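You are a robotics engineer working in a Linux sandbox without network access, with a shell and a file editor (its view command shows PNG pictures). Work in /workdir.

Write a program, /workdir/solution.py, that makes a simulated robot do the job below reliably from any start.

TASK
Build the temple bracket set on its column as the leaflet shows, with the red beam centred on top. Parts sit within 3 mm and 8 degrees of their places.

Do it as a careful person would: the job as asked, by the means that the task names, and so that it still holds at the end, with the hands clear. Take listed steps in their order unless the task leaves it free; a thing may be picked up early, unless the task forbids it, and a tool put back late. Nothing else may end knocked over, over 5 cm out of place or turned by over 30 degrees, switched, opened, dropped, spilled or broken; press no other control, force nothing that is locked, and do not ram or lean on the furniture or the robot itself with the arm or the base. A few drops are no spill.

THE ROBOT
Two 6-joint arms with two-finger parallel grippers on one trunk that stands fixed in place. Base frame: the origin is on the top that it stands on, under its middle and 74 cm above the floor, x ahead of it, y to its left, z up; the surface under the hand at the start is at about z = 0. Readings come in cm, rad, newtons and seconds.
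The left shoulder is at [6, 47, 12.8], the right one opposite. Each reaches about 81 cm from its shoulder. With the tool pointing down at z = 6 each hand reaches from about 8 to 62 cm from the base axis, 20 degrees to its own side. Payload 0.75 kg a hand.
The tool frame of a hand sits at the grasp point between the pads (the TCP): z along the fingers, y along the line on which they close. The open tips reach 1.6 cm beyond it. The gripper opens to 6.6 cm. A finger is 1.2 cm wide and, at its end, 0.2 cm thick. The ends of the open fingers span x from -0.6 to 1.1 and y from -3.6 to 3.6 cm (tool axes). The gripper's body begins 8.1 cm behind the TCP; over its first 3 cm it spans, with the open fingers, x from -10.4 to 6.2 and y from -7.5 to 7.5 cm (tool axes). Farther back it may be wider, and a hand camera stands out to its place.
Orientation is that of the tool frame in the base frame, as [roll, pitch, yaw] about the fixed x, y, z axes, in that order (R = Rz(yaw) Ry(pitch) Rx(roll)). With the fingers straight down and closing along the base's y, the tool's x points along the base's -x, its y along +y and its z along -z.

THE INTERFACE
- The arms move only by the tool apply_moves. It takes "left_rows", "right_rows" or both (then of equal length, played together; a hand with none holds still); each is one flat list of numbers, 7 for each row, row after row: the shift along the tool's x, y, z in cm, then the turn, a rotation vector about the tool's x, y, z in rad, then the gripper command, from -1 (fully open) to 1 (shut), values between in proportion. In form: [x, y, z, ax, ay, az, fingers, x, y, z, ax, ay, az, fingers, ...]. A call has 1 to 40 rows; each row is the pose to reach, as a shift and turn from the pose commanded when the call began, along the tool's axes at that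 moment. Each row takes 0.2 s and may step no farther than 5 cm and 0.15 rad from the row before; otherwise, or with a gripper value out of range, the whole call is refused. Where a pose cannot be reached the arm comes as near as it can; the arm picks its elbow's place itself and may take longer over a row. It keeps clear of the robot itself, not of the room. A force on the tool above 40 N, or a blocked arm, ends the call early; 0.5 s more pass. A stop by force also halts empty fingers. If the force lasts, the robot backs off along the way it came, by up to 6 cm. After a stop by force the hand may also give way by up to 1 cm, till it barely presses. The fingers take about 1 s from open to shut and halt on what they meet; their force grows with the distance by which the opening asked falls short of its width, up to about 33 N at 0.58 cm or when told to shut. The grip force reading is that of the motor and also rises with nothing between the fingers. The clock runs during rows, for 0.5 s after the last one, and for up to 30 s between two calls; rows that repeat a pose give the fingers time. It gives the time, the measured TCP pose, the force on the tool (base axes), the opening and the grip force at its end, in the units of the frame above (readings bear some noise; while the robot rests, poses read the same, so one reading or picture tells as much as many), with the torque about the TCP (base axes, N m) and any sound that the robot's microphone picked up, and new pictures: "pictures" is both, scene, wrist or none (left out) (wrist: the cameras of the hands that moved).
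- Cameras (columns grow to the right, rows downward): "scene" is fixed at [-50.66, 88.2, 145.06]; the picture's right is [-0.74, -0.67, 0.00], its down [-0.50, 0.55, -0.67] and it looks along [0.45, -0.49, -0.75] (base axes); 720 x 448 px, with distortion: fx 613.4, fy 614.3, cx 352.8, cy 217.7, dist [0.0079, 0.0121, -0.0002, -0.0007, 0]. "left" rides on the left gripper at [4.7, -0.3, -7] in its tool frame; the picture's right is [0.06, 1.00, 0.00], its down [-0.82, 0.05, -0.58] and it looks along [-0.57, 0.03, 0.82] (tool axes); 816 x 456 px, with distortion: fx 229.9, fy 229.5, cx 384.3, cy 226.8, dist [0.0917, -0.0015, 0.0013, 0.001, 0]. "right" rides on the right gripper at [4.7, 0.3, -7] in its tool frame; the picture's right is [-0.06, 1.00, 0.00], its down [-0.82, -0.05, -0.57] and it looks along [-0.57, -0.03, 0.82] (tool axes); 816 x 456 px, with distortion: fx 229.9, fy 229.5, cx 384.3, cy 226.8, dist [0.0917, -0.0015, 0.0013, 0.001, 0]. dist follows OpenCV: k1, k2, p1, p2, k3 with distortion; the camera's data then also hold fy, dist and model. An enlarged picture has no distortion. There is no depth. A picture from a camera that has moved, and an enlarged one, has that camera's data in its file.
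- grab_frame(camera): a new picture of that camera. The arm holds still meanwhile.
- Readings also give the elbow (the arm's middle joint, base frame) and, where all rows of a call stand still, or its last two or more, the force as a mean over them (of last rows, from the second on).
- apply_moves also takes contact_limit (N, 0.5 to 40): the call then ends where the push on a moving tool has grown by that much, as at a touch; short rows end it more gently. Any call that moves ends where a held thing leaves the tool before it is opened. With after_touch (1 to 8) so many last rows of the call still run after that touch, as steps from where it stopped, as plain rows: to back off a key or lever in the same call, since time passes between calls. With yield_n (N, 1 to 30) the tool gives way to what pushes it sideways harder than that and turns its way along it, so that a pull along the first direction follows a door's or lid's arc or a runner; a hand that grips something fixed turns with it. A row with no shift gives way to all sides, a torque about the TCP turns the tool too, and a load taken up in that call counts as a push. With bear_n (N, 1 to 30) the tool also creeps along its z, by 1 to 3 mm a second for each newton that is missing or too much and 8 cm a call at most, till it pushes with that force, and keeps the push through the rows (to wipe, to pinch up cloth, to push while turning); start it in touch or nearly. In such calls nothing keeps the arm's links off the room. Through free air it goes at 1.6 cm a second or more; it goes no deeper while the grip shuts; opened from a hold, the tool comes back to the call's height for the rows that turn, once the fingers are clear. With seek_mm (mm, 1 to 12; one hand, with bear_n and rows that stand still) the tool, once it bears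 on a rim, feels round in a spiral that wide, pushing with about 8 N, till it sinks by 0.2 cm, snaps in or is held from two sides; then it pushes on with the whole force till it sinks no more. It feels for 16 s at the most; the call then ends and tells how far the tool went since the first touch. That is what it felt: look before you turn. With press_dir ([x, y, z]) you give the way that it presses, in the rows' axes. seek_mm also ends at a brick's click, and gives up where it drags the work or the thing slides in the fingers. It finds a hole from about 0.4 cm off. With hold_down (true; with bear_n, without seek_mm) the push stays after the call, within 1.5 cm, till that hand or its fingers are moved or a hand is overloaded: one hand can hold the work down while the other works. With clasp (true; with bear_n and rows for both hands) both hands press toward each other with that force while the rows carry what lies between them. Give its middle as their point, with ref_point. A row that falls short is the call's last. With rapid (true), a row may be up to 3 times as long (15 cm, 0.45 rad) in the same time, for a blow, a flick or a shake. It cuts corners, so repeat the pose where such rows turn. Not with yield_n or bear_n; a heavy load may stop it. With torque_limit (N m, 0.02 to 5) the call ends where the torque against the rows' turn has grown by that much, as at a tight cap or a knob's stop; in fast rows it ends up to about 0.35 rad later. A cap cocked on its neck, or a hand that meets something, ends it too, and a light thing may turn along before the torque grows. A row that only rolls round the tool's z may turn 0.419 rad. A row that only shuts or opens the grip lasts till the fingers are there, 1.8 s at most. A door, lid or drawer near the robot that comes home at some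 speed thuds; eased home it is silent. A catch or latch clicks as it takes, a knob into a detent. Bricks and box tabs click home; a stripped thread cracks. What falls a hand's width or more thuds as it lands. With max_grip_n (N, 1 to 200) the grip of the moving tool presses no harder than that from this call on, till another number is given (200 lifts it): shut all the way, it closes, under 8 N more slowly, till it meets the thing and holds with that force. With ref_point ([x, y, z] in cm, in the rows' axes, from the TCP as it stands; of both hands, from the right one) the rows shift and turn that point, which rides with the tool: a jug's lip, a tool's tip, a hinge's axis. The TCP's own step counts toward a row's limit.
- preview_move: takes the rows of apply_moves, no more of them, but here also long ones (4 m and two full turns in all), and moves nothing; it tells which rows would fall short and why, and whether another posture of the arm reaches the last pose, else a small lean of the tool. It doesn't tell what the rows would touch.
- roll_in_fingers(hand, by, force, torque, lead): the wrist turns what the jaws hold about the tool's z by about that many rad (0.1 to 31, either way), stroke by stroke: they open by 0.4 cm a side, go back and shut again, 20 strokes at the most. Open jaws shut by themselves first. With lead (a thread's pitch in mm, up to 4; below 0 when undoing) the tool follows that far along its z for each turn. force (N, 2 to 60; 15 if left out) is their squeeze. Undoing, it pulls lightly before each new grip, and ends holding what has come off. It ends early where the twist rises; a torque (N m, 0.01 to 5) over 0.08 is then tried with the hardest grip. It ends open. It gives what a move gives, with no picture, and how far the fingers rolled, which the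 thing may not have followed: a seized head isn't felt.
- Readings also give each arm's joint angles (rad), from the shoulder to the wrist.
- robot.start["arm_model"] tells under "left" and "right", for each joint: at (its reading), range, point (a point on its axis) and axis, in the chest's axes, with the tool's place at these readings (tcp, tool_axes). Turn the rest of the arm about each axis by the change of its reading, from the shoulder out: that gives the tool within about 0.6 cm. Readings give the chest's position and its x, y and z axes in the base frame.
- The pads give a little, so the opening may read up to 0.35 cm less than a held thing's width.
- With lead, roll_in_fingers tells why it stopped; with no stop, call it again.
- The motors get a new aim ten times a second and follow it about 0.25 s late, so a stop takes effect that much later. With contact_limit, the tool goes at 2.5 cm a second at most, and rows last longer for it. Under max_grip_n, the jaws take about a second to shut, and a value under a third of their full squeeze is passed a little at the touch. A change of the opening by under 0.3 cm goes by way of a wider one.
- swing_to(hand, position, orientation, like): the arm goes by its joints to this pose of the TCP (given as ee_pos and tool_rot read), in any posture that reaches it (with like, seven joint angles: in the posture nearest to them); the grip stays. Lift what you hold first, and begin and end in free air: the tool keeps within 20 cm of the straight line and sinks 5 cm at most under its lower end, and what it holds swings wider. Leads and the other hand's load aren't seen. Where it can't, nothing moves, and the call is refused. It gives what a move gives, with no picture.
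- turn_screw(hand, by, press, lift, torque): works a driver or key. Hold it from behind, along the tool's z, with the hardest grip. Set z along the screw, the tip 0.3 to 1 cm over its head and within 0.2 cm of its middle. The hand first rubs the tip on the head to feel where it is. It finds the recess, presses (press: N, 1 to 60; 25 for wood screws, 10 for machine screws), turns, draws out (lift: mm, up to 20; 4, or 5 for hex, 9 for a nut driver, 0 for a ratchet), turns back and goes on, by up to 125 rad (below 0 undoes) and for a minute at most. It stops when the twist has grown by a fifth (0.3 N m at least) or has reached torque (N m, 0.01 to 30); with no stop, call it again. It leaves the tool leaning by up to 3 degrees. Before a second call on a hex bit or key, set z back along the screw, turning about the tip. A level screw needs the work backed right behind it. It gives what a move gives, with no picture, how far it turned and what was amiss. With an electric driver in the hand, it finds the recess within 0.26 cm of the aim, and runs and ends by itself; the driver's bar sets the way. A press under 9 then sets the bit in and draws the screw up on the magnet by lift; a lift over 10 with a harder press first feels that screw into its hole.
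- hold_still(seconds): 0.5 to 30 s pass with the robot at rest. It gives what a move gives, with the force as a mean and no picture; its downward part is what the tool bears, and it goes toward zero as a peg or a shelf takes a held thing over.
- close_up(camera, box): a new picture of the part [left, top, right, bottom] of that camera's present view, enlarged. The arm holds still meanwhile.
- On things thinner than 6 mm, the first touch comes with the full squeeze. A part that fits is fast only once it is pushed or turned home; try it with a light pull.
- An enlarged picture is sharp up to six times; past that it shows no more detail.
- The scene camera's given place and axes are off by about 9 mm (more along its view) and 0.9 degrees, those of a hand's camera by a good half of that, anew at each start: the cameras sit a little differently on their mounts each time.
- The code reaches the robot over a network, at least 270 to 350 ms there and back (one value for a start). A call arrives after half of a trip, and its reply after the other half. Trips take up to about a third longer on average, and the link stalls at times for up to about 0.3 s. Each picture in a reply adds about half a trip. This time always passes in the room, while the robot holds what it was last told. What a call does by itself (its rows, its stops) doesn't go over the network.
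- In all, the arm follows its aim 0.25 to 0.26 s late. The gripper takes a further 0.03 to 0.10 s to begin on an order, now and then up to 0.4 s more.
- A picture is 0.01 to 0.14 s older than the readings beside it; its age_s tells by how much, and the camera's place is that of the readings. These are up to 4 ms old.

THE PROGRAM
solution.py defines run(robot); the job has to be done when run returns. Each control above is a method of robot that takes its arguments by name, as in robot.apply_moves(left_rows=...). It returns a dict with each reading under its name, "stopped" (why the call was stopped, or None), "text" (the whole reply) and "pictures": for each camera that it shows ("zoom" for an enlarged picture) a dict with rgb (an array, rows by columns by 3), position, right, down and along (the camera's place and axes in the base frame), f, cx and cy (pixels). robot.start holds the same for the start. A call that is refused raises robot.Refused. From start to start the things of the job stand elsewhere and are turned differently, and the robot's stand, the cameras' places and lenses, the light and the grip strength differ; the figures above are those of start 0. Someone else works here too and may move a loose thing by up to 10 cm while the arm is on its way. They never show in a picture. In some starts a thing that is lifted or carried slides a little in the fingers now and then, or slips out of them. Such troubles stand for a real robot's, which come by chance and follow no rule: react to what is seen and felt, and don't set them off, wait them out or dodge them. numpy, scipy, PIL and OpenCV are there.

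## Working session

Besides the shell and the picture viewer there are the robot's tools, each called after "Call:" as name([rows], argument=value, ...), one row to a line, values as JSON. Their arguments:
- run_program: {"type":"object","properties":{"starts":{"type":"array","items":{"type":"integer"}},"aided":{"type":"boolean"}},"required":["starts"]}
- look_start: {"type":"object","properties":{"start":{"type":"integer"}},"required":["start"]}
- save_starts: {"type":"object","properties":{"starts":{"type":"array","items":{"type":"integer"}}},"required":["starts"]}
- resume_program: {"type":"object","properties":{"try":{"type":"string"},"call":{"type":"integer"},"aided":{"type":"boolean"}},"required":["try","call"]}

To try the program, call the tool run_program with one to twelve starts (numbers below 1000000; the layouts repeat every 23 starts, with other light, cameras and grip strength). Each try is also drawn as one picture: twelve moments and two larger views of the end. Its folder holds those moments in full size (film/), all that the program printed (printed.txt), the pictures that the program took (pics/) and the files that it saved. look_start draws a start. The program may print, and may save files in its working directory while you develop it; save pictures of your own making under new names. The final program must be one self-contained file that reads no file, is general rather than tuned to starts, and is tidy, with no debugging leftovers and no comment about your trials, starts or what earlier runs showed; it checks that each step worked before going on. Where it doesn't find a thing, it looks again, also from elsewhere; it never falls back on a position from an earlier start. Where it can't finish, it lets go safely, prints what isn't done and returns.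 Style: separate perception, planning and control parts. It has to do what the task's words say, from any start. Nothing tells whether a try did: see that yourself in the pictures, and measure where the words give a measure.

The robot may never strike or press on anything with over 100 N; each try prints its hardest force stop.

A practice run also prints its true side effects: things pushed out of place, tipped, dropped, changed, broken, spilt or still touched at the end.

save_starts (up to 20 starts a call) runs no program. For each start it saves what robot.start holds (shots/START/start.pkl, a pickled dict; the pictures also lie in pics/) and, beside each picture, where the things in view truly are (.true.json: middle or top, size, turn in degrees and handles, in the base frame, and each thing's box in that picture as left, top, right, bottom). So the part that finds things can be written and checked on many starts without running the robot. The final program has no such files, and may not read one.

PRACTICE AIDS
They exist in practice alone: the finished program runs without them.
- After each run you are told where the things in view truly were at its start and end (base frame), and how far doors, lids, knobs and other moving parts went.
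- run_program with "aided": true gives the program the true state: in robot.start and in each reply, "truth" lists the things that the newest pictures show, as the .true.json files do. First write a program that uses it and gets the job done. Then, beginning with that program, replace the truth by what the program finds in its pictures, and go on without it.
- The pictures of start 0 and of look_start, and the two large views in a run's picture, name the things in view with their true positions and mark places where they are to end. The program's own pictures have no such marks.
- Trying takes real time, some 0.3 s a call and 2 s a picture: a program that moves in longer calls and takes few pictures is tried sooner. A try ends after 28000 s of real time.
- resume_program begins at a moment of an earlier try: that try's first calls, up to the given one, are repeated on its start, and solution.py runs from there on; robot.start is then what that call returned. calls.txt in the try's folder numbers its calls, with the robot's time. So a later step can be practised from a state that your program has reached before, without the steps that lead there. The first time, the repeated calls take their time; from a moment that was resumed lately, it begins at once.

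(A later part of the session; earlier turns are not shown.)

```bash
cd /workdir; cat src/a_head.py src/b_kit.py
```

```text
"""Builds the temple bracket set on its column.

Lengths are in cm, angles in rad, poses are 4 x 4 matrices in the base frame.
The file has four parts: geometry, perception, planning and control.
"""
import itertools
from dataclasses import dataclass

import cv2
import numpy as np
from scipy.linalg import block_diag
from scipy.ndimage import gaussian_filter1d, maximum_filter1d, median_filter, uniform_filter1d
from scipy.spatial import ConvexHull
from scipy.spatial.transform import Rotation

# ======================================================================
# Geometry
# ======================================================================

UP = np.array([0.0, 0.0, 1.0])
RANDOM = np.random.default_rng(0)


def rot(vector):
    return cv2.Rodrigues(np.asarray(vector, float))[0]


def rotvec(matrix):
    return Rotation.from_matrix(matrix).as_rotvec()


def rot_x(angle):
    return rot([angle, 0, 0])


def rot_y(angle):
    return rot([0, angle, 0])


def rot_z(angle):
    return rot([0, 0, angle])


def pose(position=(0, 0, 0), rotation=None):
    result = np.eye(4)
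    result[:3, 3] = position
    if rotation is not None:
        result[:3, :3] = rotation
    return result


def upright(x, y, z, yaw):
    return pose((x, y, z), rot_z(yaw))


def inverse(frame):
    return pose(-frame[:3, :3].T @ frame[:3, 3], frame[:3, :3].T)


def carry(frame, points):
    """Points given in a frame, expressed in the frame's parent."""
    return np.asarray(points, float) @ frame[:3, :3].T + frame[:3, 3]


def shifted(frame, shift):
    return pose(frame[:3, 3] + shift, frame[:3, :3])


def moved(frame, step):
    """The frame after a shift and a turn about its origin, both in base axes."""
    return pose(frame[:3, 3] + step[:3], rot(step[3:]) @ frame[:3, :3])


def difference(frame, origin):
    """The step for which moved(origin, step) is the frame."""
    return np.r_[frame[:3, 3] - origin[:3, 3], rotvec(frame[:3, :3] @ origin[:3, :3].T)]


def offset_from(frame, origin):
    """Shift and turn of a frame from another, in the axes of the other."""
    return difference(inverse(origin) @ frame, np.eye(4))


def yaw_of(frame):
    return np.arctan2(frame[1, 0], frame[0, 0])


def tilt_of(frame):
    return np.arccos(np.clip(frame[2, 2], -1, 1))


def wrap(angle, period=2 * np.pi):
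    return (angle + period / 2) % period - period / 2


def length(vector):
    return np.sqrt(np.einsum("...i,...i", vector, vector))


def unlikeness(frame, other):
    """About how far apart a part's points lie in two poses."""
    return length(difference(frame, other) * (1, 1, 1, 8, 8, 8))


def in_own_axes(frame, play):
    """Likely errors along and about the axes of a frame's parent, taken into the frame's own."""
    return length(np.kron(np.eye(2), frame[:3, :3].T) * play)


def ramp(value, low, high):
    """0 at low, 1 at high, linear between them."""
    return np.clip((value - low) / (high - low), 0, 1)


ANYTHING, WOOD, REDDISH, RED, BLACK, GOLD, STONE, PRINT, UNSURE = range(9)


class Solid:
    """A convex piece of one material."""

    def __init__(self, corners, material=UNSURE):
        self.corners = np.array(corners, float)
        self.material = material
        self.centre = (self.corners.min(0) + self.corners.max(0)) / 2
        self.radius = length(self.corners - self.centre).max()
        hull = ConvexHull(self.corners)
        self.planes = np.unique(hull.equations.round(6) + 0.0, axis=0)
        normals = hull.equations[:, :3]
        self.edges = np.array([
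            [*self.corners[np.delete(hull.simplices[face], k)], normals[face], normals[other]]
            for (face, k), other in np.ndenumerate(hull.neighbors)
            if other > face and normals[face] @ normals[other] < 0.9995])


class Shape:
    """A rigid union of solids. An edge holds its two ends and its two faces' normals."""

    def __init__(self, solids):
        self.solids = solids
        self.edges = np.concatenate([solid.edges for solid in solids])
        self.corners = np.concatenate([solid.corners for solid in solids])
        self.low, self.high = self.corners.min(0), self.corners.max(0)

    def distance(self, points, limit):
        """Distance of points from the surface, below zero inside, cut off at the limit."""
        bound = length(np.maximum(np.maximum(self.low - points, points - self.high), 0))
        result = np.minimum(bound, limit)
        near = bound < limit
        if near.any():
            gap = np.min([(points[near] @ solid.planes[:, :3].T + solid.planes[:, 3]).max(1)
                          for solid in self.solids], axis=0)
            result[near] = np.minimum(np.where(gap > 0, np.maximum(gap, bound[near]), gap), limit)
        return result


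def resting(shape, rotation):
    """The pose in which a shape, turned so, touches the table with its middle over the origin."""
    corners = shape.corners @ rotation.T
    return pose(-(corners.min(0) + corners.max(0) * (1, 1, 0)) / (2, 2, 1), rotation)


class Body:
    """A frame that may have a shape, and that rides on its parent."""

    def __init__(self, shape=None, local=np.eye(4), parent=None):
        self.shape, self.local, self.parent = shape, local, parent
        self.expected = None  # the local pose that fits are drawn to, if not the last one

    @property
    def pose(self):
        return self.parent.pose @ self.local if self.parent else self.local

    def rides_on(self, other):
        return self is other or (self.parent is not None and self.parent.rides_on(other))

    def attach(self, parent):
        self.local = inverse(parent.pose) @ self.pose if parent else self.pose
        self.parent, self.expected = parent, None


def cuboid(xs, ys, zs):
    return list(itertools.product(xs, ys, zs))


def block(xs, ys, zs):
    return Shape([Solid(cuboid(xs, ys, zs))])


def square_taper(levels, x=0.0):
    return [point for half, z in levels for point in cuboid((x - half, x + half), (-half, half), [z])]


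def round_taper(levels):
    angles = np.arange(36) * np.pi / 18
    return [(r * np.cos(angle), r * np.sin(angle), z) for r, z in levels for angle in angles]


# ======================================================================
# The kit. A part's origin is the middle of its underside, and its x axis
# runs along its length or its channel.
# ======================================================================

COLUMN_TOP = 7.8
LARGE_FLOOR = 2.0
SMALL_FLOOR = 1.3
ARM_HEIGHT = 2.6
INNER_PEG = 5.34
OUTER_PEG = 9.04
FOOT = np.array([7.02, 5.22, 1.75])


def column_shape():
    return Shape([
        Solid(cuboid((-FOOT[0], FOOT[0]), (-FOOT[1], FOOT[1]), (0, FOOT[2])), STONE),
        Solid(round_taper([(2.8, FOOT[2]), (3.2, 2.64), (2.95, 2.82)]), RED),
        Solid(round_taper([(2.42, 2.7), (2.42, 6.92), (2.12, COLUMN_TOP)]), RED),
        Solid(square_taper([(0.8, COLUMN_TOP), (0.8, 8.65), (0.7, 9.0)]), WOOD)])


def large_block_shape():
    ears = [Solid(cuboid((i * 0.96, i * 2.85), (j * 0.96, j * 2.85), (LARGE_FLOOR, 3.5)), WOOD)
            for i in (-1, 1) for j in (-1, 1)]
    levels = [(2.1, 0), (2.5, 0.63), (2.85, 1.37), (2.85, LARGE_FLOOR)]
    return Shape([Solid(square_taper(levels), WOOD)] + ears)


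def small_block_shape():
    ears = [Solid(cuboid((-1.55, 1.55), (j * 0.96, j * 1.55), (SMALL_FLOOR, 2.3)), WOOD)
            for j in (-1, 1)]
    levels = [(1.18, 0), (1.55, 0.76), (1.55, SMALL_FLOOR)]
    return Shape([Solid(square_taper(levels), WOOD)] + ears)


def arm_shape(half_length, material, pegs):
    """Reddish arms are notched from above, black ones from below."""
    def rim(x, z, chamfer):
        narrow = 0.9 - abs(chamfer)
        return cuboid([x], (-narrow, narrow), [z]) + cuboid([x], (-0.9, 0.9), [z + chamfer])

    notch, chamfer = 0.95, 0.15
    underside = [(notch, 0)] + [(half_length - back, z) for back, z in
                                [(3, 0), (1.85, 0.07), (0.9, 0.36), (0.3, 0.8), (0, 1.4)]]
    solids = [Solid(sum((rim(i * x, z, chamfer) + rim(i * x, ARM_HEIGHT, -chamfer)
                         for x, z in underside), []), material) for i in (-1, 1)]
    outer = (0, chamfer) if material == REDDISH else (ARM_HEIGHT, -chamfer)
    bridge = sum((rim(x, *outer) + rim(x, ARM_HEIGHT / 2, 0) for x in (-notch, notch)), [])
    peg = [(0.4, ARM_HEIGHT), (0.4, ARM_HEIGHT + 0.38), (0.28, ARM_HEIGHT + 0.6)]
    return Shape(solids + [Solid(bridge, material)] + [Solid(square_taper(peg, x), WOOD) for x in pegs])


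def beam_shape():
    profile = [(0.77, 0), (0.895, 0.12), (0.895, 1.75), (0.64, 2.22), (0.28, 2.41)]
    return Shape([
        Solid([point for y, z in profile for point in cuboid(span, (-y, y), [z])], material)
        for span, material in [((-11.33, 11.33), RED), ((-12, -11.33), GOLD), ((11.33, 12), GOLD)]])


@dataclass(eq=False)
class Kind:
    name: str
    shape: Shape
    material: int
    period: float = np.pi  # the turn after which it looks the same
    falls: tuple = ((np.pi / 2, 0, 0),)  # the turns after which it lies still when it has fallen over


COLUMN = Kind("column", column_shape(), RED, np.pi, ())
LARGE_BLOCK = Kind("large block", large_block_shape(), WOOD, np.pi / 2, ((np.pi, 0, 0), (np.pi / 2, 0, 0), (1, 0, 0)))
SMALL_BLOCK = Kind("small block", small_block_shape(), WOOD, np.pi,
                   ((np.pi, 0, 0), (np.pi / 2, 0, 0), (0, np.pi / 2, 0), (1.12, 0, 0), (0, 1.12, 0)))
SHORT_REDDISH = Kind("short reddish arm", arm_shape(6.8, REDDISH, (-INNER_PEG, INNER_PEG)), REDDISH)
SHORT_BLACK = Kind("short black arm", arm_shape(6.8, BLACK, (-INNER_PEG, INNER_PEG)), BLACK)
LONG_REDDISH = Kind("long reddish arm", arm_shape(10.6, REDDISH, (-OUTER_PEG, OUTER_PEG)), REDDISH)
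LONG_BLACK = Kind("long black arm", arm_shape(10.0, BLACK, (0,)), BLACK)
BEAM = Kind("red beam", beam_shape(), RED)
KINDS = [COLUMN, BEAM, LONG_REDDISH, LONG_BLACK, LARGE_BLOCK, SHORT_REDDISH, SHORT_BLACK, SMALL_BLOCK]


class Part(Body):
    askew = False  # whether it leans on other things, so that the table tells nothing of its pose

    def __init__(self, kind, local, parent=None):
        super().__init__(kind.shape, local, parent)
        self.kind = kind

    @property
    def corners(self):
        return carry(self.pose, self.shape.corners)

    @property
    def middle(self):
        return carry(self.pose, (self.shape.low + self.shape.high) / 2)


def fallen(frame):
    return tilt_of(frame) > 0.8


def alike_poses(kind, frame):
    return [frame @ upright(0, 0, 0, turn) for turn in np.arange(0, 6.2, kind.period)]


def nearest_alike(kind, frame, other):
    return min(alike_poses(kind, frame), key=lambda alike: length(difference(alike, other)[3:]))


@dataclass(eq=False)
class Step:
    """One part of the leaflet. Steps refer to each other by their numbers; the column is 0."""
    kind: Kind
    place: np.ndarray  # in the column's frame
    base: int  # the step whose part it moves with
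    entry: float  # height over its place at which it begins to engage
    across: tuple = ()  # steps whose channels or notches must take it
    along: tuple = ()  # steps between which it must be centred lengthwise


def leaflet_steps():
    short = COLUMN_TOP + LARGE_FLOOR
    lower = short + ARM_HEIGHT
    long = lower + SMALL_FLOOR
    upper = long + ARM_HEIGHT
    cross = np.pi / 2
    return [
        Step(COLUMN, np.eye(4), 0, 0),
        Step(LARGE_BLOCK, upright(0, 0, COLUMN_TOP, 0), 0, 1.2),
        Step(SHORT_REDDISH, upright(0, 0, short, 0), 1, 1.5),
        Step(SHORT_BLACK, upright(0, 0, short, cross), 1, ARM_HEIGHT, across=(1,)),
        Step(SMALL_BLOCK, upright(0, INNER_PEG, lower, cross), 3, 0.6),
        Step(SMALL_BLOCK, upright(0, -INNER_PEG, lower, cross), 3, 0.6),
        Step(SMALL_BLOCK, upright(INNER_PEG, 0, lower, 0), 2, 0.6),
        Step(SMALL_BLOCK, upright(-INNER_PEG, 0, lower, 0), 2, 0.6),
        Step(LONG_REDDISH, upright(0, 0, long, 0), 1, 1.0, across=(6, 7), along=(4, 5)),
        Step(LONG_BLACK, upright(0, 0, long, cross), 1, ARM_HEIGHT, across=(4, 5), along=(2,)),
        Step(SMALL_BLOCK, upright(0, 0, upper, 0), 9, 0.6),
        Step(SMALL_BLOCK, upright(OUTER_PEG, 0, upper, 0), 8, 0.6),
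        Step(SMALL_BLOCK, upright(-OUTER_PEG, 0, upper, 0), 8, 0.6),
        Step(BEAM, upright(0, 0, upper + SMALL_FLOOR, 0), 8, 1.0, across=(10, 11, 12), along=(0, 10))]


STEPS = leaflet_steps()


def finger_shape(side):
    """A finger as the hand's camera sees it, from its pad. Only its end is known exactly."""
    def section(z, back, front, inner, outer):
        return [(back, side * inner, z), (back, side * outer, z),
                (front, side * inner, z), (front, side * outer, z)]

    middle = section(-1, -1.155, 1.22, 0.25, 1.34)
    return Shape([
        Solid(section(1.5, -0.25, 0.75, 0, 0.16) + middle, BLACK),
        Solid(section(-1, -1.25, 1.3, 0.15, 1.45) + section(-6.5, -3.5, 2.7, 0.6, 4.2))])


FINGERS = {side: finger_shape(side) for side in (-1, 1)}

# The hand behind the fingers: rail, wrist, camera bracket and camera.
HAND_BOXES = [((-2, 2), (-7.6, 7.6), (-10.3, -7.3)), ((-3.6, 3), (-3, 3), (-22, -10.3)),
              ((-11.2, -3.6), (-2.2, 2.2), (-14.4, -10.4)), ((2, 6.3), (-1, 1), (-9.4, -7.2))]
```

```bash
cd /workdir; cat src/g_plan.py
```

```text
# ======================================================================
# Planning: clearance and paths
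# ======================================================================

TABLE = Body(block((-50, 150), (-200, 200), (-20, 0)))
MAST = Body(Shape([Solid(round_taper([(5.5, 0), (5, 6)])), Solid(round_taper([(3.5, 6), (3.5, 100)]))]))
BASE_SHAPE = Shape([Solid(round_taper([(10.5, 0), (10.5, 1.5)])), Solid(round_taper([(7, 0), (7, 8), (5.5, 16)]))])
BERTH_SHAPE = Shape([Solid(round_taper([(13, 0), (13, 5)])), Solid(round_taper([(10.5, 6), (5.5, 15)]))])
BASES = [Body(BASE_SHAPE, pose(SHOULDER[side] * (1, 1, 0))) for side in SIDES]
BERTHS = [Body(BERTH_SHAPE, base.pose) for base in BASES]  # within these the robot may refuse to go
HAND_SHAPE = Shape([Solid(cuboid(*box)) for box in HAND_BOXES])
LINK_SHAPE = block((-3.2, 3.2), (-4.2, 4.2), (-2, 33))


def grid(box, spacing):
    return cuboid(*(np.linspace(low, high, int((high - low) / spacing) + 2) for low, high in box))


HAND_POINTS = np.array([point for box in HAND_BOXES for point in grid(box, 3.2)])


def finger_points(opening):
    sections = [(1.6, -0.3, 0.8, 0.2), (0.7, -0.55, 0.9, 0.55), (-0.2, -0.87, 1.07, 0.97),
                (-1.5, -1.4, 1.4, 1.55), (-3, -2.1, 2.1, 2.1), (-5, -2.9, 2.9, 2.3)]
    return np.array([(x, side * (opening / 2 + y), z) for z, back, front, outer in sections
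                     for x in (back, front) for y in (0, outer) for side in (-1, 1)])


def link_bodies(side, joints):
    """The upper arm and the forearm."""
    waist = rot_z(joints[0])
    return [Body(LINK_SHAPE, pose(SHOULDER[side], waist @ rot_y(joints[1] + BEND))),
            Body(LINK_SHAPE, pose(links(side, [joints])[0][0], waist @ rot_y(joints[1] + joints[2])))]


def carry_all(frames, points):
    frames = np.asarray(frames)
    return points @ frames[:, :3, :3].transpose(0, 2, 1) + frames[:, None, :3, 3]


def clearance(points, obstacles, limit=4.0):
    flat = points.reshape(-1, 3)
    result = np.full(len(flat), limit)
    extent = cuboid(*((axis.min(), axis.max()) for axis in flat.T))
    for body in obstacles:
        into_body = inverse(body.pose)
        corners = carry(into_body, extent)
        if (corners.min(0) < body.shape.high + limit).all() and (corners.max(0) > body.shape.low - limit).all():
            result = np.minimum(result, body.shape.distance(carry(into_body, flat), limit))
    return result.reshape(points.shape[:-1])


def arm_clearance(arm, joints, points, obstacles):
    """For rows of joint angles: the clearance of points on the tool, then of the forearm and the upper arm."""
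    elbows, wrists, tools = links(arm.side, joints)
    tools[:, :3, 3] += arm.error[:3]
    tools[:, :3, :3] = rot(arm.error[3:]) @ tools[:, :3, :3]
    spots = carry_all(tools, points)
    upper = (elbows - SHOULDER[arm.side])[:, None] / UPPER_ARM
    from_shoulder = spots - SHOULDER[arm.side]
    beside = from_shoulder - upper * np.clip((from_shoulder * upper).sum(-1, keepdims=True), 0, UPPER_ARM)
    forearm = elbows[:, None] + np.linspace(0, 1, 7)[:, None] * (wrists - elbows)[:, None]
    bends = SHOULDER[arm.side] + Rotation.from_euler("ZY", np.asarray(joints)[:, :2]).apply(UPPER_ARM * UP)
    return np.c_[np.minimum(clearance(spots, obstacles), length(beside) - 2.5),
                 clearance(forearm, obstacles, 8.0).min(1) - 4, clearance(bends, obstacles, 10.0) - 6]


def densify(path, step):
    """Joint angles along a path, no more than the step apart."""
    return np.concatenate([path[:1]] + [np.linspace(start, end, int(np.abs(end - start).max() / step) + 2)[1:]
                                        for start, end in zip(path, path[1:])])


def detour(side, start, goal, share, boldness):
    """A random posture above the way from start to goal."""
    shares = np.clip(share + RANDOM.normal(0, 0.5 * boldness * RANDOM.random(), 6), -0.2, 1.2)
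    joints = start + shares * (goal - start)
    tool = shifted(tool_at(side, joints), [*RANDOM.normal(0, 4 * boldness, 2), RANDOM.uniform(0, 22)])
    outward = rot_z(joints[0])[:, 0]
    for _ in range(30):
        tool = shifted(tool, -outward * (stretch(side, tool) > 57.5))
    return np.clip(np.r_[joints_for(side, tool)[:5], joints[5]], LOWEST, HIGHEST)


def find_path(arm, goal, obstacles):
    """Joint angles that lead to the goal well clear of everything, or None."""
    start, points = arm.joints, arm.outline_points()
    marks = np.r_[points, [-HAND * UP] * 2]  # the wrist stands for the two links
    ends = carry_all(links(arm.side, [start, goal])[2], marks)
    end_gaps = arm_clearance(arm, [start, goal], points, obstacles)

    def shortfall(joints):
        spots = carry_all(links(arm.side, joints)[2], marks)
        needed = np.minimum(0.75 * end_gaps, end_gaps - 0.2)[:, None] + 0.12 * length(spots - ends[:, None])
        return (np.minimum(needed.min(0), 3.5) - arm_clearance(arm, joints, points, obstacles)).max()

    def effort(path):
        return length(np.diff(path, axis=0) * (1.6, 1.6, 1.2, 1, 1, 0.8)).sum()

    least, best = 1.5, None
    for boldness in np.linspace(0.2, 2.4, 12):
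        paths = [np.array([start, detour(arm.side, start, goal, 0.1, boldness),
                           detour(arm.side, start, goal, 0.9, boldness), goal]) for _ in range(24)]
        for path in sorted([np.array([start, goal])] + paths, key=effort):
            lack = shortfall(densify(path, 0.3))
            if lack < least:
                lack = shortfall(densify(path, 0.05))
            if lack <= 0:
                return path
            if lack < least:
                least, best = lack, path
    return best


# ======================================================================
# Planning: grasps, seats and places to pass a part on
# ======================================================================

PAD = np.array([0.25, 0, 1.0])  # the middle of the pads' grip, in the tool's frame
HOPELESS = 100.0


@dataclass(eq=False)
class Grasp:
    tool: np.ndarray  # in the part's frame
    width: float
    cost: float
    builds: bool  # whether the camera sees enough of the joint to build with it


def grasps_of(kind):
    """Grips are (turn of the hand, place along the part, height, width, cost, fit for building)."""
    if kind is SMALL_BLOCK:
        grips = [(0, 0, 1.6, 3.1, 0, True), (np.pi / 2, 0, 1.0, 3.1, 4, True)]
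    elif kind is LARGE_BLOCK:
        grips = [(0, 0, 1.6, 5.7, 0, True), (np.pi / 2, 0, 1.6, 5.7, 0, True)]
    else:
        building = {SHORT_REDDISH: [(2.1, 2.15, 0.3), (4.0, 1.7, 0)], SHORT_BLACK: [(2.1, 2.15, 0), (4.0, 1.7, 0.3)],
                    LONG_REDDISH: [(2.3, 1.6, 0)], LONG_BLACK: [(2.5, 1.7, 0), (3.4, 1.8, 0.3)],
                    BEAM: [(2.8, 1.2, 0)]}[kind]
        grips = [(0, along, height, 1.8, cost, True) for along, height, cost in building]
        grips += [(0, along, 1.3 if kind is BEAM else 1.6, 1.8, (along / 4) ** 2, False)
                  for along in (-6.5, -4, -2.2, 4.5, 6.5) if abs(along) < kind.shape.high[0] - 2.4]
    best_lean = {LARGE_BLOCK: -0.45, SMALL_BLOCK: -0.1}.get(kind, 0)  # lets the camera see under a block
    return [Grasp(upright(0, 0, 0, turn + flip) @ pose((along, 0, height), rot_y(lean) @ DOWN) @ pose(-PAD),
                  width, cost + ((lean - best_lean) / 0.4) ** 2, builds)
            for turn, along, height, width, cost, builds in grips
            for flip in (0, np.pi) for lean in np.radians(np.arange(-50, 51, 10))]


def righting_grasps_of(kind):
    """Grips on a part that has fallen over. A block is taken with the hand leaning toward its top,
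    so that leaning the other way rights it. A long part is taken by its top and its underside."""
    if kind.material == WOOD:
        height, width = 1.6 if kind is LARGE_BLOCK else 1.15, 2 * kind.shape.high[1]
        return [Grasp(upright(0, 0, height, turn) @ pose(rotation=rot_y(lean) @ DOWN) @ pose(-PAD),
                      width, 15 * abs(lean), False)
                for turn in np.arange(4) * np.pi / 2 for lean in np.radians(np.arange(-175, 181, 5))]
    width = min(kind.shape.high[2], ARM_HEIGHT)
    return [Grasp(upright(0, 0, width / 2, flip) @ pose((along, 0, 0), rot_x(roll) @ rot_y(lean) @ DOWN)
                  @ pose(-PAD - (0, 0, 0.1)), width, (lean / 0.4) ** 2, False)
            for flip in (0, np.pi) for along in (-2.8, 2.8) for roll in (-np.pi / 2, np.pi / 2)
            for lean in np.radians(np.arange(-40, 41, 10))]


GRASPS = {kind: grasps_of(kind) for kind in KINDS if kind is not COLUMN}
RIGHTING_GRASPS = {kind: righting_grasps_of(kind) for kind in GRASPS}


def grasps_at(kind, frame):
    return (RIGHTING_GRASPS if fallen(frame) else GRASPS)[kind]


def way_out(tool, rise):
    """The poses through which a hand leaves a part: up along the pads' faces, then back."""
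    upward = UP - tool[2, 1] * tool[:3, 1]
    raised = shifted(tool, rise * upward)
    return raised, shifted(raised @ pose((0, 0, -5)), upward)


def pose_costs(arm, tools, openings, obstacles, rise):
    """How awkward each tool pose is, with the way out of it."""
    costs = np.full(len(tools), HOPELESS)
    error = arm.error
    readings = [moved(tool, -error) for tool in tools]
    spans = np.array([stretch(arm.side, shifted(reading, rise * UP)) for reading in readings])
    possible = (spans < 59.6) & (np.array(tools)[:, 2, 2] < -0.5)
    for opening in set(openings):
        chosen = np.flatnonzero(possible & (np.array(openings) == opening))
        if not chosen.size:
            continue
        joints = np.array([joints_for(arm.side, reading) for index in chosen
                           for reading in (readings[index], *way_out(readings[index], rise))])
        room = np.minimum(joints - LOWEST, HIGHEST - joints).reshape(len(chosen), -1).min(1)
        points = np.r_[finger_points(opening), HAND_POINTS]
        doubt = np.minimum(0.1 + 0.075 * np.r_[length(points - (0, 0, 1.6)), HAND, HAND], 1)
        gap = (arm_clearance(arm, joints, points, obstacles) / doubt).reshape(len(chosen), -1).min(1)
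        berth = clearance(carry_all(readings, points)[chosen], BERTHS).min(1)
        costs[chosen] = (4 * ramp(spans[chosen], 56, 59.6) ** 2 + 5 * ramp(room, 0.15, 0) ** 2
                         + 12 * ramp(gap, 3, 0) ** 3 + 12 * ramp(berth, 1, -2)
                         + HOPELESS * ((room < 0) | (gap < 0) | (berth < -2)))
    return costs


def pick_options(arm, kind, frame, obstacles, rolls=(0,)):
    """For each grasp: the cost of taking the part with it, and the tool's pose for that.

    Beside a wall the hand may come in rolled; the part then rights itself between the pads.
    """
    grasps = grasps_at(kind, frame)
    tools = [frame @ grasp.tool @ pose(PAD, rot_x(roll)) @ pose(-PAD) for roll in rolls for grasp in grasps]
    openings = [min(grasp.width + 1.2, FULL_OPENING) for grasp in grasps] * len(rolls)
    costs = pose_costs(arm, tools, openings, obstacles, 2.5).reshape(len(rolls), -1)
    costs += 14 * np.abs(rolls)[:, None] + [grasp.cost for grasp in grasps]
    return costs.min(0), [tools[roll * len(grasps) + index] for index, roll in enumerate(costs.argmin(0))]


def place_costs(arm, kind, frame, grasps, obstacles, rise):
    """Costs of setting a part down, for each of the alike poses and each grasp."""
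    tools = [target @ grasp.tool for target in alike_poses(kind, frame) for grasp in grasps]
    openings = [grasp.width + 0.6 for grasp in grasps] * (len(tools) // len(grasps))
    return pose_costs(arm, tools, openings, obstacles, rise).reshape(-1, len(grasps))


def viewpoint(arms, point, obstacles, covers):
    """An arm, and a pose from which its camera sees a point past the covers."""
    options = []
    spots = point + np.array(cuboid((-1.5, 1.5), (-1.5, 1.5), [0.5]))
    for arm in arms:
        heading = np.arctan2(*(point - SHOULDER[arm.side])[1::-1])
        whims = RANDOM.normal(size=(500, 4)) * np.linspace(0, 1.6, 500)[:, None]
        tools = [pose(point, rot_z(heading) @ rot([0.3 * aside, 0.5 * outward, 0]) @ rot_z(spin) @ DOWN)
                 @ pose((2, 0, min(4 * nearer - 17, -9))) for aside, outward, spin, nearer in whims]
        costs = (whims ** 2).sum(1) + pose_costs(arm, tools, [FULL_OPENING] * len(tools), obstacles, 0)
        costs += 50 * ramp(clearance(carry_all(tools, arm.outline_points()), obstacles, 7.0).min(1), 7, 0) ** 2
        for index in np.argsort(costs)[:150]:
            eye = carry(tools[index], arm.camera.local[:3, 3])
            options.append((costs[index] + 20 * np.mean(cast(covers, eye, spots - eye)[0] < 1), arm, tools[index]))
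    return min(options, key=lambda option: option[0])


def seat_of(step, built):
    """Where a step's part fits the parts built so far as they really sit."""
    def implied(number):
        return built[number].pose @ inverse(STEPS[number].place) @ step.place

    nominal = implied(0)
    offset = offset_from(implied(step.base), nominal)
    if step.kind is SMALL_BLOCK:
        return moved(nominal, np.r_[nominal[:3, :3] @ offset[:3], 0, 0, offset[5]])
    if step.across:
        along = np.array([(inverse(step.place) @ STEPS[number].place)[0, 3] for number in step.across])
        aside = np.array([offset_from(built[number].pose, nominal)[1] for number in step.across])
        offset[1] = aside.mean()
        offset[5] = (along @ aside + offset[5]) / (along @ along + 1)
    if step.along:
        offset[0] = np.mean([offset_from(built[number].pose, nominal)[0] for number in step.along])
    return nominal @ upright(*offset[:3], offset[5] - np.clip(offset[5], -0.003, 0.003))


@dataclass
class Move:
    """A part is taken by an arm. If there is a spot, it is to be set down there."""
    cost: float
    arm: object
    part: Part
    grasp: Grasp
    tool: np.ndarray  # in the part's frame, as the hand comes in
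    spot: np.ndarray = None
    uses: int = 0  # how often the hand has tried to go on with this grip


class Planner:
    """Chooses how a part gets to its seat, given what stands where."""

    def __init__(self, arms, fixed, parts, step, seat):
        self.arms, self.fixed, self.parts, self.kind = arms, fixed, parts, step.kind
        self.centre = (seat @ inverse(step.place))[:2, 3]
        grasps = GRASPS[self.kind]
        unfit = np.array([HOPELESS * (not grasp.builds) for grasp in grasps])
        self.building = {arm: place_costs(arm, self.kind, seat, grasps, fixed, step.entry + 2).min(0) + unfit
                         for arm in arms}

    def around(self, part):
        return self.fixed + [other for other in self.parts if other is not part]

    def plan(self, parts, whim):
        """The best move for any one of the parts. The whim stirs the costs, to try other ways."""
        parts = [part for part in parts if fallen(part.pose)] or parts
        takings = {}
        for part, arm in itertools.product(parts, self.arms):
            costs, tools = pick_options(arm, self.kind, part.pose, self.around(part))
            if 4 < costs.min() < 1.3 * HOPELESS:
                costs, tools = pick_options(arm, self.kind, part.pose, self.around(part), (0, -0.17, 0.17, -0.34, 0.34))
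            costs += 10 * ramp(length(part.pose[:2, 3] - self.centre), 10, 22) * (len(parts) > 1)  # first those in the way
            takings[part, arm] = costs + whim * RANDOM.random(len(costs)), tools
        best = min((self.cheapest(part, arm, *taking, self.further(arm, part.pose))
                    for (part, arm), taking in takings.items()), key=lambda move: move.cost)
        floor = min(costs.min() for costs, _ in takings.values()) + min(map(min, self.building.values()))
        if best.cost < floor + 6:
            return best
        part = min(takings, key=lambda key: takings[key][0].min())[0]
        for relay in self.relays(part, {arm: takings[part, arm] for arm in self.arms}, whim):
            best = min(best, relay, key=lambda move: move.cost)
            if best.cost < floor + 4:
                break
        return best

    def cheapest(self, part, arm, costs, tools, further, spot=None):
        index = np.argmin(costs + further)
        while costs[index] < HOPELESS and arm.refuses(tools[index]):
            costs[index] += HOPELESS
            index = np.argmin(costs + further)
        return Move((costs + further)[index], arm, part, grasps_at(self.kind, part.pose)[index],
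                    inverse(part.pose) @ tools[index], spot)

    def further(self, arm, frame):
        return 0 if fallen(frame) else self.building[arm]

    def onward(self, spot, around):
        """The cost of going on with a part that has been set down at a spot."""
        return min((pick_options(arm, self.kind, spot, around)[0] + self.further(arm, spot)).min() for arm in self.arms)

    def relays(self, part, takings, whim):
        """Moves to free spots from which the part can be built in."""
        around = self.around(part)
        givers = [arm for arm, (costs, _) in takings.items() if costs.min() < HOPELESS]
        for crowding, spot in self.free_spots(around, givers) if givers else []:
            onward = self.onward(spot, around)
            for arm in givers if onward < HOPELESS else []:
                setting = place_costs(arm, self.kind, spot, GRASPS[self.kind], around, 4).min(0)
                yield self.cheapest(part, arm, *takings[arm],
                                    setting + onward + crowding + 3 + whim * RANDOM.random(), spot)

    def spot_for_held(self, arm):
        """Where the part in a hand is best set down, as nearly upright as the hand can lean."""
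        hanging = DOWN @ arm.held.local[:3, :3]
        axis = np.cross(hanging[:, 2], UP)
        tilt = np.arctan2(length(axis), hanging[2, 2])
        righting = min(tilt, 0.7) if self.kind.material == WOOD else tilt * (not arm.holds_sideways())
        rest = resting(self.kind.shape, rot(axis * righting / (length(axis) + 1e-9)) @ hanging)
        around, options = self.around(arm.held), []
        for crowding, stand in self.free_spots(around, [arm]):
            for spot in (stand @ rest, stand @ upright(0, 0, 0, np.pi) @ rest):
                options.append((crowding + place_costs(arm, self.kind, spot, [arm.grasp()], around, 4).min(), spot))
        cost, spot = min(sorted(options, key=lambda option: option[0])[:16],
                         key=lambda option: option[0] + 0.5 * min(self.onward(option[1], around), HOPELESS))
        return spot if cost < HOPELESS else None

    def handover(self, giver):
        """A pose in the air for a part held sideways, and the move by which the other hand takes it there."""
        part, taker = giver.held, next(arm for arm in self.arms if arm is not giver)
        frames = [upright(*RANDOM.uniform((12, -12, 7, 0), (46, 12, 30, 2 * np.pi)))
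                  @ pose(rotation=rot_x(RANDOM.choice((-1, 1)) * RANDOM.uniform(0.7, 0.87))) for _ in range(1200)]
        frames = [frame for frame in frames if frame[:2, 2] @ SHOULDER[taker.side][:2] > 22]
        tools = [frame @ inverse(part.local) for frame in frames]
        costs = pose_costs(giver, tools, [FULL_OPENING] * len(tools), self.around(part), 3)
        costs += 0.1 * np.array(frames)[:, 2, 3]
        costs += HOPELESS * (clearance(carry_all(tools, giver.outline_points()), self.around(part)).min(1) < 3)
        grasps = [grasp for grasp in GRASPS[self.kind] if not grasp.builds]
        options = []
        for index in np.argsort(costs)[:25]:
            hand = [Body(body.shape, tools[index] @ inverse(giver.tool.pose) @ body.pose)
                    for body in (giver.tool, *giver.fingers)]
            taking = pose_costs(taker, [frames[index] @ grasp.tool for grasp in grasps], [4.0] * len(grasps),
                                self.around(part) + hand, 3) + [grasp.cost for grasp in grasps]
            grasp = grasps[taking.argmin()]
            options.append((frames[index], Move(costs[index] + taking.min(), taker, part, grasp, grasp.tool)))
        return min(options, key=lambda option: option[1].cost)

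    def free_spots(self, around, givers, count=30):
        """Varied poses on the table, with room around them and near to a giver and a builder."""
        shape = self.kind.shape
        spots = np.array([upright(x, y, 0, yaw) for x in np.arange(8, 54, 2.5) for y in np.arange(-45, 25, 2.5)
                          for yaw in np.arange(0, self.kind.period - 0.01, np.pi / 12)])
        footprint = np.array(grid([*zip(shape.low[:2], shape.high[:2]), (1.5, 1.5)], 2.5))[::2]
        gaps = clearance(carry_all(spots, footprint), [body for body in around if body is not TABLE]).min(1)
        crowding = 4 * ramp(gaps, 4, 1) ** 2 + HOPELESS * (gaps < 1.2)

        def strain(arm):
            away = spots[:, :2, 3] - SHOULDER[arm.side][:2]
            lengthwise = np.abs((away * spots[:, :2, 0]).sum(1)) / length(away)
            return (np.maximum(length(away) - 47 - 6 * lengthwise, 0) / 5) ** 2 + 4 * ramp(length(away), 32, 18)

        rank = (crowding + np.min([strain(arm) for arm in givers], axis=0)
                + np.min([strain(arm) + self.building[arm].min() for arm in self.arms], axis=0))
        order = np.argsort(rank + RANDOM.random(len(rank)))[:count]
        return [(crowding[index], spots[index]) for index in order if rank[index] < HOPELESS]
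```

```bash
cd /workdir; cat src/j_build.py
```

```text
# ======================================================================
# Control: the job
# ======================================================================

REST = {"left": pose((34, 44, 26), DOWN), "right": pose((32, -42, 27), DOWN)}
LOOKOUTS = [np.array([x, y, 2.5]) for y in (24, 4, -16, -36, -58) for x in (20, 42)]

STRADDLING = np.array([0.04, 0.04, 0.06, 0.02, 0.02, 0.015])  # how closely the pads are steered
MOST_ACTIONS, MOST_SETBACKS = 36, 10  # for one step


def within_reach(arm, tool):
    """The pose, drawn in toward the shoulder if the arm cannot stretch so far."""
    inward = (SHOULDER[arm.side] - tool[:3, 3]) * (1, 1, 0)
    for _ in range(60):
        tool = shifted(tool, 0.3 * inward / length(inward) * (stretch(arm.side, arm.reading_for(tool)) > 59.7))
    return tool


class Joining:
    """Guides a held part into its seat by sight.

    Wood grips wood so well that a part moved sideways under load drags the others over.
    So a part that stands on something is lifted, lined up anew and lowered again.
    """

    # Offsets from its course at which the part is tried in turn.
    probes = [(0, 0)] * 3 + [(0.15, 0), (-0.15, 0), (0, 0.12), (0, -0.12), (0.3, 0), (-0.3, 0)]

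    def __init__(self, bench, arm, step, choice):
        self.bench, self.arm, self.step, self.choice = bench, arm, step, choice
        self.part = arm.held
        self.span = np.clip(self.part.shape.high[0], 2.5, 6)
        self.tolerance = np.r_[0.02, 0.02, 0.06, np.array([0.06, 0.06, 0.025]) / self.span]
        self.truing = False

    def seat(self):
        built = self.bench.built
        frame = built[0].pose @ self.step.place if self.truing else seat_of(self.step, built)
        return alike_poses(self.step.kind, frame)[self.choice]

    def offset(self):
        return offset_from(self.part.pose, self.seat())

    def height(self):
        return self.offset()[2]

    def course(self, height):
        """The part's pose over its seat on the way in."""
        return pose(height * UP)

    def above(self, height, probe=(0, 0)):
        return self.seat() @ shifted(self.course(height), (*probe, 0)) @ inverse(self.part.local)

    def miss(self, level, probe):
        """How far off its course the part would get to a level if the shoulder lowered it now."""
        offset = offset_from(self.arm.heaved(self.part.pose, level - self.height()), self.seat())
        return np.abs(offset[:2] - self.course(level)[:2, 3] - probe) + (0, self.span * abs(offset[5]) / 3)

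    def observe(self):
        if not self.bench.sight_structure(self.arm, self.part, *grip_plays(self.part)):
            raise Setback(f"the {self.part.kind.name} and its seat do not show clearly")

    def nudge(self, target, tries=1):
        self.arm.nudge(target, self.part.local[:3, 3], self.tolerance, tries)
        self.observe()

    def line_up(self, level, probe):
        for allowed in np.arange(0.05, 0.13, 0.012):
            self.nudge(self.arm.heaved(self.above(level, probe), 0.35), 4)
            if self.miss(level, probe).max() < allowed and self.height() > level + 0.1:
                break

    def heave_to(self, height):
        way = np.sign(height - self.height())
        for _ in range(3):
            if way * (height - self.height()) > 0.07:
                self.arm.heave(height - self.height())
        self.observe()

    def dips_past(self, level):
        """Lowers the part past a level. If it stands on something there, it is lifted off again."""
        untouched = self.bench.side_view
        self.heave_to(level - 0.42)
        on_peg = self.part.kind is SMALL_BLOCK and self.bench.tipped_since(untouched, self.part)
        if self.height() < level - 0.2 and not on_peg:
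            return True
        self.heave_to(level + 0.4)
        return False

    def get_past(self, level):
        for probe in self.probes:
            self.line_up(level, probe)
            if self.dips_past(level):
                return
        raise Setback(f"the {self.part.kind.name} does not go in")

    def engage(self):
        self.get_past(self.step.entry)

    def lower(self):
        """Goes down until the part is home or stands on something."""
        before = np.inf
        while 0.28 < self.height() < before - 0.15:
            before = self.height()
            self.nudge(self.above(max(before - 0.55, 0.1)))
        return self.height() < 0.45

    def true_up(self):
        """Brings a seated long part into line with the column; the parts below follow within their play."""
        self.truing = True
        for allowed in np.arange(0.08, 0.15, 0.012):
            along, aside, _, _, _, turn = np.abs(self.offset())
            if max(1.3 * along, aside + 0.7 * self.part.shape.high[0] * turn) > allowed or self.height() > 0.35:
                self.nudge(self.above(0.15))

    def join(self):
        self.observe()
        self.arm.slide_to(self.above(self.step.entry + 1.1))
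        self.observe()
        self.engage()
        for _ in range(4):
            if self.lower():
                return self.true_up() if self.part.kind.material != WOOD else None
            self.get_past(self.height() + 0.05)
        raise Setback(f"the {self.part.kind.name} does not go home")


class Lapping(Joining):
    """Joins a black arm to a reddish one. Their notches fit too closely to meet by sight alone.

    So the black arm first enters the notch below with its full section, which lines the two up.
    Tilted a little, it then slides along until the lower cheek of its own notch catches.
    """

    def __init__(self, *arguments):
        super().__init__(*arguments)
        self.toward_hand = np.sign(carry(inverse(self.part.local), PAD)[0])
        self.notch = np.zeros(2)  # where the reddish arm's notch lies while nothing drags at it

    def course(self, height):
        along = self.toward_hand * np.interp(height, (0.4, 0.95, 1.0, 2.3), (0, -0.06, 0.22, 0.43))
        drift = self.notch * (ramp(height, 0.4, 0.9), ramp(height, 1.8, 2.3))
        return pose((along + drift[0], drift[1], height), rot_y(0.12 * self.toward_hand * ramp(height, 0.3, 1.0)))

    def miss(self, level, probe):
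        return super().miss(level, probe) * (0.5 if level > 2 else 1, 1)

    def observe(self):
        super().observe()
        if self.height() > 1.4:
            self.notch = np.clip(offset_from(self.bench.built[-1].pose, self.seat())[:2], (-0.12, -0.5), (0.12, 0.5))

    def hover(self, height):
        self.nudge(self.above(height + 0.3), 2)
        for allowed in (0.05, 0.06, 0.08):
            for _ in range(6):
                if abs(height - self.height()) > 0.04:
                    self.arm.heave(0.8 * (height - self.height()))
            self.observe()
            if abs(height - self.height()) < allowed:
                break

    def slide_to_cheek(self):
        shift = self.notch[0] - 0.15 * self.toward_hand - self.offset()[0]
        self.arm.nudge(shifted(self.arm.tool.pose, shift * self.seat()[:3, 0]), self.part.local[:3, 3],
                       np.array([0.04, 0.04, 0.02, 0.03, 0.03, 0.015]), 3)

    def engage(self):
        for higher in (0, 0, 0.1, -0.1, 0.05, -0.05, 0.18, -0.18):
            self.get_past(ARM_HEIGHT - 0.1)
            self.hover(ARM_HEIGHT / 2 + higher)
            self.slide_to_cheek()
            if self.dips_past(ARM_HEIGHT / 2 - 0.1):
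                return
            self.heave_to(ARM_HEIGHT + 0.2)
        raise Setback(f"the {self.part.kind.name} does not go in")


class Builder:
    def __init__(self, robot):
        self.troubles = (Setback, robot.Refused)
        self.arms = [Arm(robot, side) for side in SIDES]
        self.bench = Bench(robot, self.arms)
        self.unsettled = None  # a part left on the structure that is not known to be in its place
        self.sought_in_vain = []  # the kinds that the last search did not find
        self.move = None  # by which the held part was taken

    # ---- getting about

    def obstacles(self, arm):
        other = next(other for other in self.arms if other is not arm)
        return self.bench.fixed() + self.bench.loose + other.bodies() + [*filter(None, (other.held, self.unsettled))]

    def park(self, *arms):
        for arm in arms:
            if unlikeness(arm.tool.pose, REST[arm.side]) > 4:
                arm.travel_to(REST[arm.side], self.obstacles(arm))

    def go(self, arm, target):
        self.park(*(other for other in self.arms if other is not arm and not other.held))
        arm.expect_error_at(target)
        arm.travel_to(within_reach(arm, target), self.obstacles(arm))

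    def withdraw(self, arm, rise):
        raised, back = way_out(arm.tool.pose, rise)
        arm.slide_to(within_reach(arm, raised))
        if not arm.held:
            arm.width = FULL_OPENING
        arm.slide_to(within_reach(arm, back), 3)

    def holder(self):
        return next((arm for arm in self.arms if arm.held), None)

    # ---- finding things

    def begin(self):
        """Finds the cameras, the room and the parts."""
        bench = self.bench
        for arm in self.arms:
            self.park(arm)
            if not bench.calibrate(arm):
                raise Setback(f"the {arm.side} camera does not show the fingers clearly")
        bench.loose.clear()
        bench.measure_room()
        bench.survey()
        for part in distinct(bench.glimpsed, 0.65):
            bench.adopt(part)
        for part in sorted(bench.loose, key=lambda part: KINDS.index(part.kind)):
            if (arm := self.look_at(part.middle)) and bench.scan(arm, part.middle, 20, 7):
                bench.recentre(arm)
                break
        bench.measure_room()
        self.search(COLUMN)
        bench.measure_room()
        bench.built = [part for part in bench.loose if part.kind is COLUMN]
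        bench.loose.remove(*bench.built)

    def look_at(self, point):
        """Turns a hand's camera on a point, if one can get there, and gives its arm."""
        cost, arm, tool = viewpoint(self.arms, point, self.bench.fixed() + self.bench.loose, self.bench.built)
        if cost < HOPELESS and self.attempt(self.go, arm, tool):
            return arm
        return None

    def search(self, wanted):
        """Looks for missing parts with the hands' cameras: where something was glimpsed,
        then on top of the structure, then all over the bench."""
        bench, visited, lookouts = self.bench, [], list(LOOKOUTS)
        while bench.missing() and lookouts:
            suspects = [part for part in bench.suspects() if all(apart(part, other) > 3 for other in visited)]
            if suspects and len(visited) < 6 + len(LOOKOUTS) - len(lookouts):
                visited.append(suspects[0])
                self.look_into(suspects[0])
            elif arm := self.look_at(point := lookouts.pop(0)):
                bench.scan(arm, point, 22)
        self.sought_in_vain = bench.missing()
        if not any(part.kind is wanted for part in bench.loose):
            raise Setback(f"the {wanted.name} is not to be seen")

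    def look_into(self, suspect):
        bench, point = self.bench, suspect.middle + UP
        if arm := self.look_at(point):
            bench.scan(arm, point, 18)
            if bench.built and suspect.kind in bench.missing() and bench.vacant(suspect):
                bench.rummage(arm, suspect.kind, point)

    def look_around(self, step):
        bench = self.bench
        self.park(*self.arms)
        if bench.missing() == self.sought_in_vain:  # one part may have been taken for another
            bench.loose.clear()
        bench.survey()
        on_top = bench.built[0].pose @ pose((step.place[2, 3] + step.entry + 0.5) * UP)
        bench.glimpsed[Part(step.kind, on_top)] = 0.25
        self.search(step.kind)

    # ---- handling parts

    def planner(self, step):
        return Planner(self.arms, self.bench.fixed(), self.bench.loose, step, seat_of(step, self.bench.built))

    def take(self, move):
        arm, part, giver = move.arm, move.part, self.holder()
        if move.cost >= HOPELESS:
            self.bench.forget(part)
            raise Setback(f"the {part.kind.name} cannot be taken")
        planned = part.pose
        arm.width = FULL_OPENING
        self.go(arm, way_out(planned @ move.tool, 2.6)[1])
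        if part.parent or part.askew:
            self.require_sight(arm, part)
        else:
            self.bench.scan(arm, planned[:3, 3], 18, sought=part)
        if not part.parent and (part not in self.bench.loose or unlikeness(part.pose, planned) > 2):
            raise Setback(f"the {part.kind.name} is not where it was")
        self.straddle(move)
        self.close_on(move)
        if giver:
            giver.held = None
            giver.set_fingers(FULL_OPENING)
        self.withdraw(giver or arm, 2.6)

    def require_sight(self, arm, part):
        if not self.bench.sight(arm, part):
            self.unsettled = None
            if part.askew:
                self.bench.forget(part)
            raise Setback(f"the {part.kind.name} does not show under the hand")

    def straddle(self, move):
        """Brings the open fingers around the part, by sight. If one lands on it, they rise again."""
        arm, part = move.arm, move.part
        arm.width = min(move.grasp.width + 1.5, FULL_OPENING)
        for _ in range(3):
            arm.slide_to(way_out(part.pose @ move.tool, 2.8)[0], 2.5)
            self.require_sight(arm, part)
            for rise in (2.4, 0.1):
                arm.nudge(way_out(part.pose @ move.tool, rise)[0], PAD, STRADDLING, 2)
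            self.require_sight(arm, part)
            if np.abs(carry(part.pose @ move.tool, PAD) - carry(arm.tool.pose, PAD)).max() < 0.5:
                return arm.nudge(part.pose @ move.tool, PAD, STRADDLING, 2)
        raise Setback(f"the hand does not get around the {part.kind.name}")

    def close_on(self, move):
        arm, part = move.arm, move.part
        seen = inverse(arm.tool.pose) @ part.pose
        arm.set_fingers(0)
        if abs(arm.opening - move.grasp.width + 0.05) > 0.35:
            arm.set_fingers(move.grasp.width + 1.5)
            raise Setback(f"the fingers did not close squarely on the {part.kind.name}")
        slip = difference(seen @ move.tool @ pose(PAD), pose(PAD)) * (1, 0, 1, 0, 1, 0)
        self.bench.forget(part)
        part.attach(arm.tool)
        part.expected = part.local = moved(pose(PAD), slip) @ pose(-PAD) @ inverse(move.grasp.tool)
        arm.held, part.askew, self.unsettled, self.move = part, False, None, move

    def require_held(self, arm):
        if not self.bench.sight_held(arm):
            raise Setback(f"the {arm.held.kind.name} does not show in the hand")

    def let_go(self, arm):
        part, arm.held = arm.held, None
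        part.attach(None)
        arm.set_fingers(arm.opening + 0.9)
        return part

    def best_alike(self, arm, frame, obstacles):
        """Which of the alike poses at a place the held part is best brought to."""
        arm.expect_error_at(frame @ inverse(arm.held.local))
        costs = place_costs(arm, arm.held.kind, frame, [arm.grasp()], obstacles, 2)
        return costs.argmin()

    def set_down(self, arm, spot):
        part = arm.held
        if spot is None:
            raise Setback(f"there is no place to set the {part.kind.name} down")
        spot = alike_poses(part.kind, spot)[self.best_alike(arm, spot, self.bench.fixed() + self.bench.loose)]
        self.go(arm, shifted(spot, 5.5 * UP) @ inverse(part.local))
        self.bench.sight_held(arm)
        arm.slide_to(shifted(spot, 1.2 * UP) @ inverse(part.local), 2)
        arm.slide_to(shifted(spot, -0.4 * UP) @ inverse(part.local), 0.6)
        self.let_go(arm)
        part.local = spot if fallen(spot) else upright(*part.pose[:2, 3], 0, yaw_of(part.pose))
        self.bench.loose.append(part)
        self.withdraw(arm, 2.6)
        if tilt_of(spot) > 0.05:
            self.bench.scan(arm, part.middle, 12, sought=part)

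    def hand_over(self, giver, step):
        """Rights a long part by passing it to the other hand."""
        frame, move = self.planner(step).handover(giver)
        if move.cost < HOPELESS:
            self.go(giver, frame @ inverse(giver.held.local))
            self.require_held(giver)
        self.take(move)

    # ---- building

    def insert(self, arm, step):
        bench = self.bench
        choice = self.best_alike(arm, seat_of(step, bench.built), bench.fixed())
        joining = (Lapping if step.kind.material == BLACK else Joining)(bench, arm, step, choice)
        self.go(arm, joining.above(step.entry + 3.2))
        joining.join()
        offset = joining.offset()
        part = self.unsettled = self.let_go(arm)
        part.local = joining.seat() @ upright(*offset[:2], 0, offset[5])
        part.attach(bench.built[step.base])
        self.withdraw(arm, 2)
        self.inspect(arm, step)

    def inspect(self, arm, step):
        """Checks that the part just left on the structure sits in its place."""
        part, bench = self.unsettled, self.bench
        if not bench.sight_structure(arm, part, 2 * play_of(part.kind), UNKNOWN_SEAT):
            self.unsettled = None
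            raise Setback(f"the {part.kind.name} does not show on the structure")
        seat = seat_of(step, bench.built)
        offset = offset_from(nearest_alike(part.kind, part.pose, seat), seat)
        if (np.abs(offset) > (0.2, 0.2, 0.25, 0.08, 0.08, 0.12)).any():
            raise Setback(f"the {part.kind.name} does not sit right")
        part.expected = part.local = inverse(part.parent.pose) @ seat @ upright(*offset[:2], 0, offset[5])
        bench.built.append(part)
        self.unsettled = None

    def advance(self, step, setbacks):
        """Does the next thing that the step needs."""
        bench, arm = self.bench, self.holder()
        if step.kind is COLUMN:
            self.begin()
        elif arm:
            self.move.uses += 1
            if self.move.uses == 1 and self.move.spot is not None:
                self.set_down(arm, self.move.spot)
            elif self.move.uses <= 2 and self.move.spot is None and self.move.grasp.builds:
                self.insert(arm, step)
            elif self.move.uses <= 3 and arm.holds_sideways():
                self.hand_over(arm, step)
            else:
                self.set_down(arm, self.planner(step).spot_for_held(arm))
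        else:
            parts = [self.unsettled] if self.unsettled else [part for part in bench.loose if part.kind is step.kind]
            if self.unsettled or (parts and bench.missing() in ([], self.sought_in_vain)):
                self.take(self.planner(step).plan(parts, 1.5 * max(setbacks - 1, 0)))
            else:
                self.look_around(step)

    def get_clear(self):
        """After a setback: notes a part that has slipped out, and backs the hands off whatever they are near."""
        for arm in sorted(self.arms, key=lambda arm: arm.held is not None):
            if arm.held:
                arm.set_fingers(0)
                if arm.opening < min(self.move.grasp.width - 0.6, 2):
                    arm.held = None
            if clearance(carry(arm.tool.pose, arm.outline_points()), self.obstacles(arm)).min() < 1.5:
                self.withdraw(arm, 3)
            if not arm.held:
                arm.width = FULL_OPENING

    def attempt(self, action, *arguments):
        try:
            action(*arguments)
        except self.troubles as trouble:
            print(f"Setback: {trouble}")
            return False
        return True

    def build(self):
        for number, step in enumerate(STEPS):
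            setbacks = 0
            for _ in range(MOST_ACTIONS):
                if len(self.bench.built) == number and setbacks < MOST_SETBACKS:
                    if not self.attempt(self.advance, step, setbacks):
                        setbacks += 1
                        self.attempt(self.get_clear)
            if len(self.bench.built) == number:
                print("Not done: " + ", ".join(later.kind.name for later in STEPS[number:]))
                if arm := self.holder():
                    self.attempt(self.set_down, arm, self.planner(step).spot_for_held(arm))
                break
        for arm in self.arms:
            self.attempt(self.park, arm)


def run(robot):
    Builder(robot).build()
```

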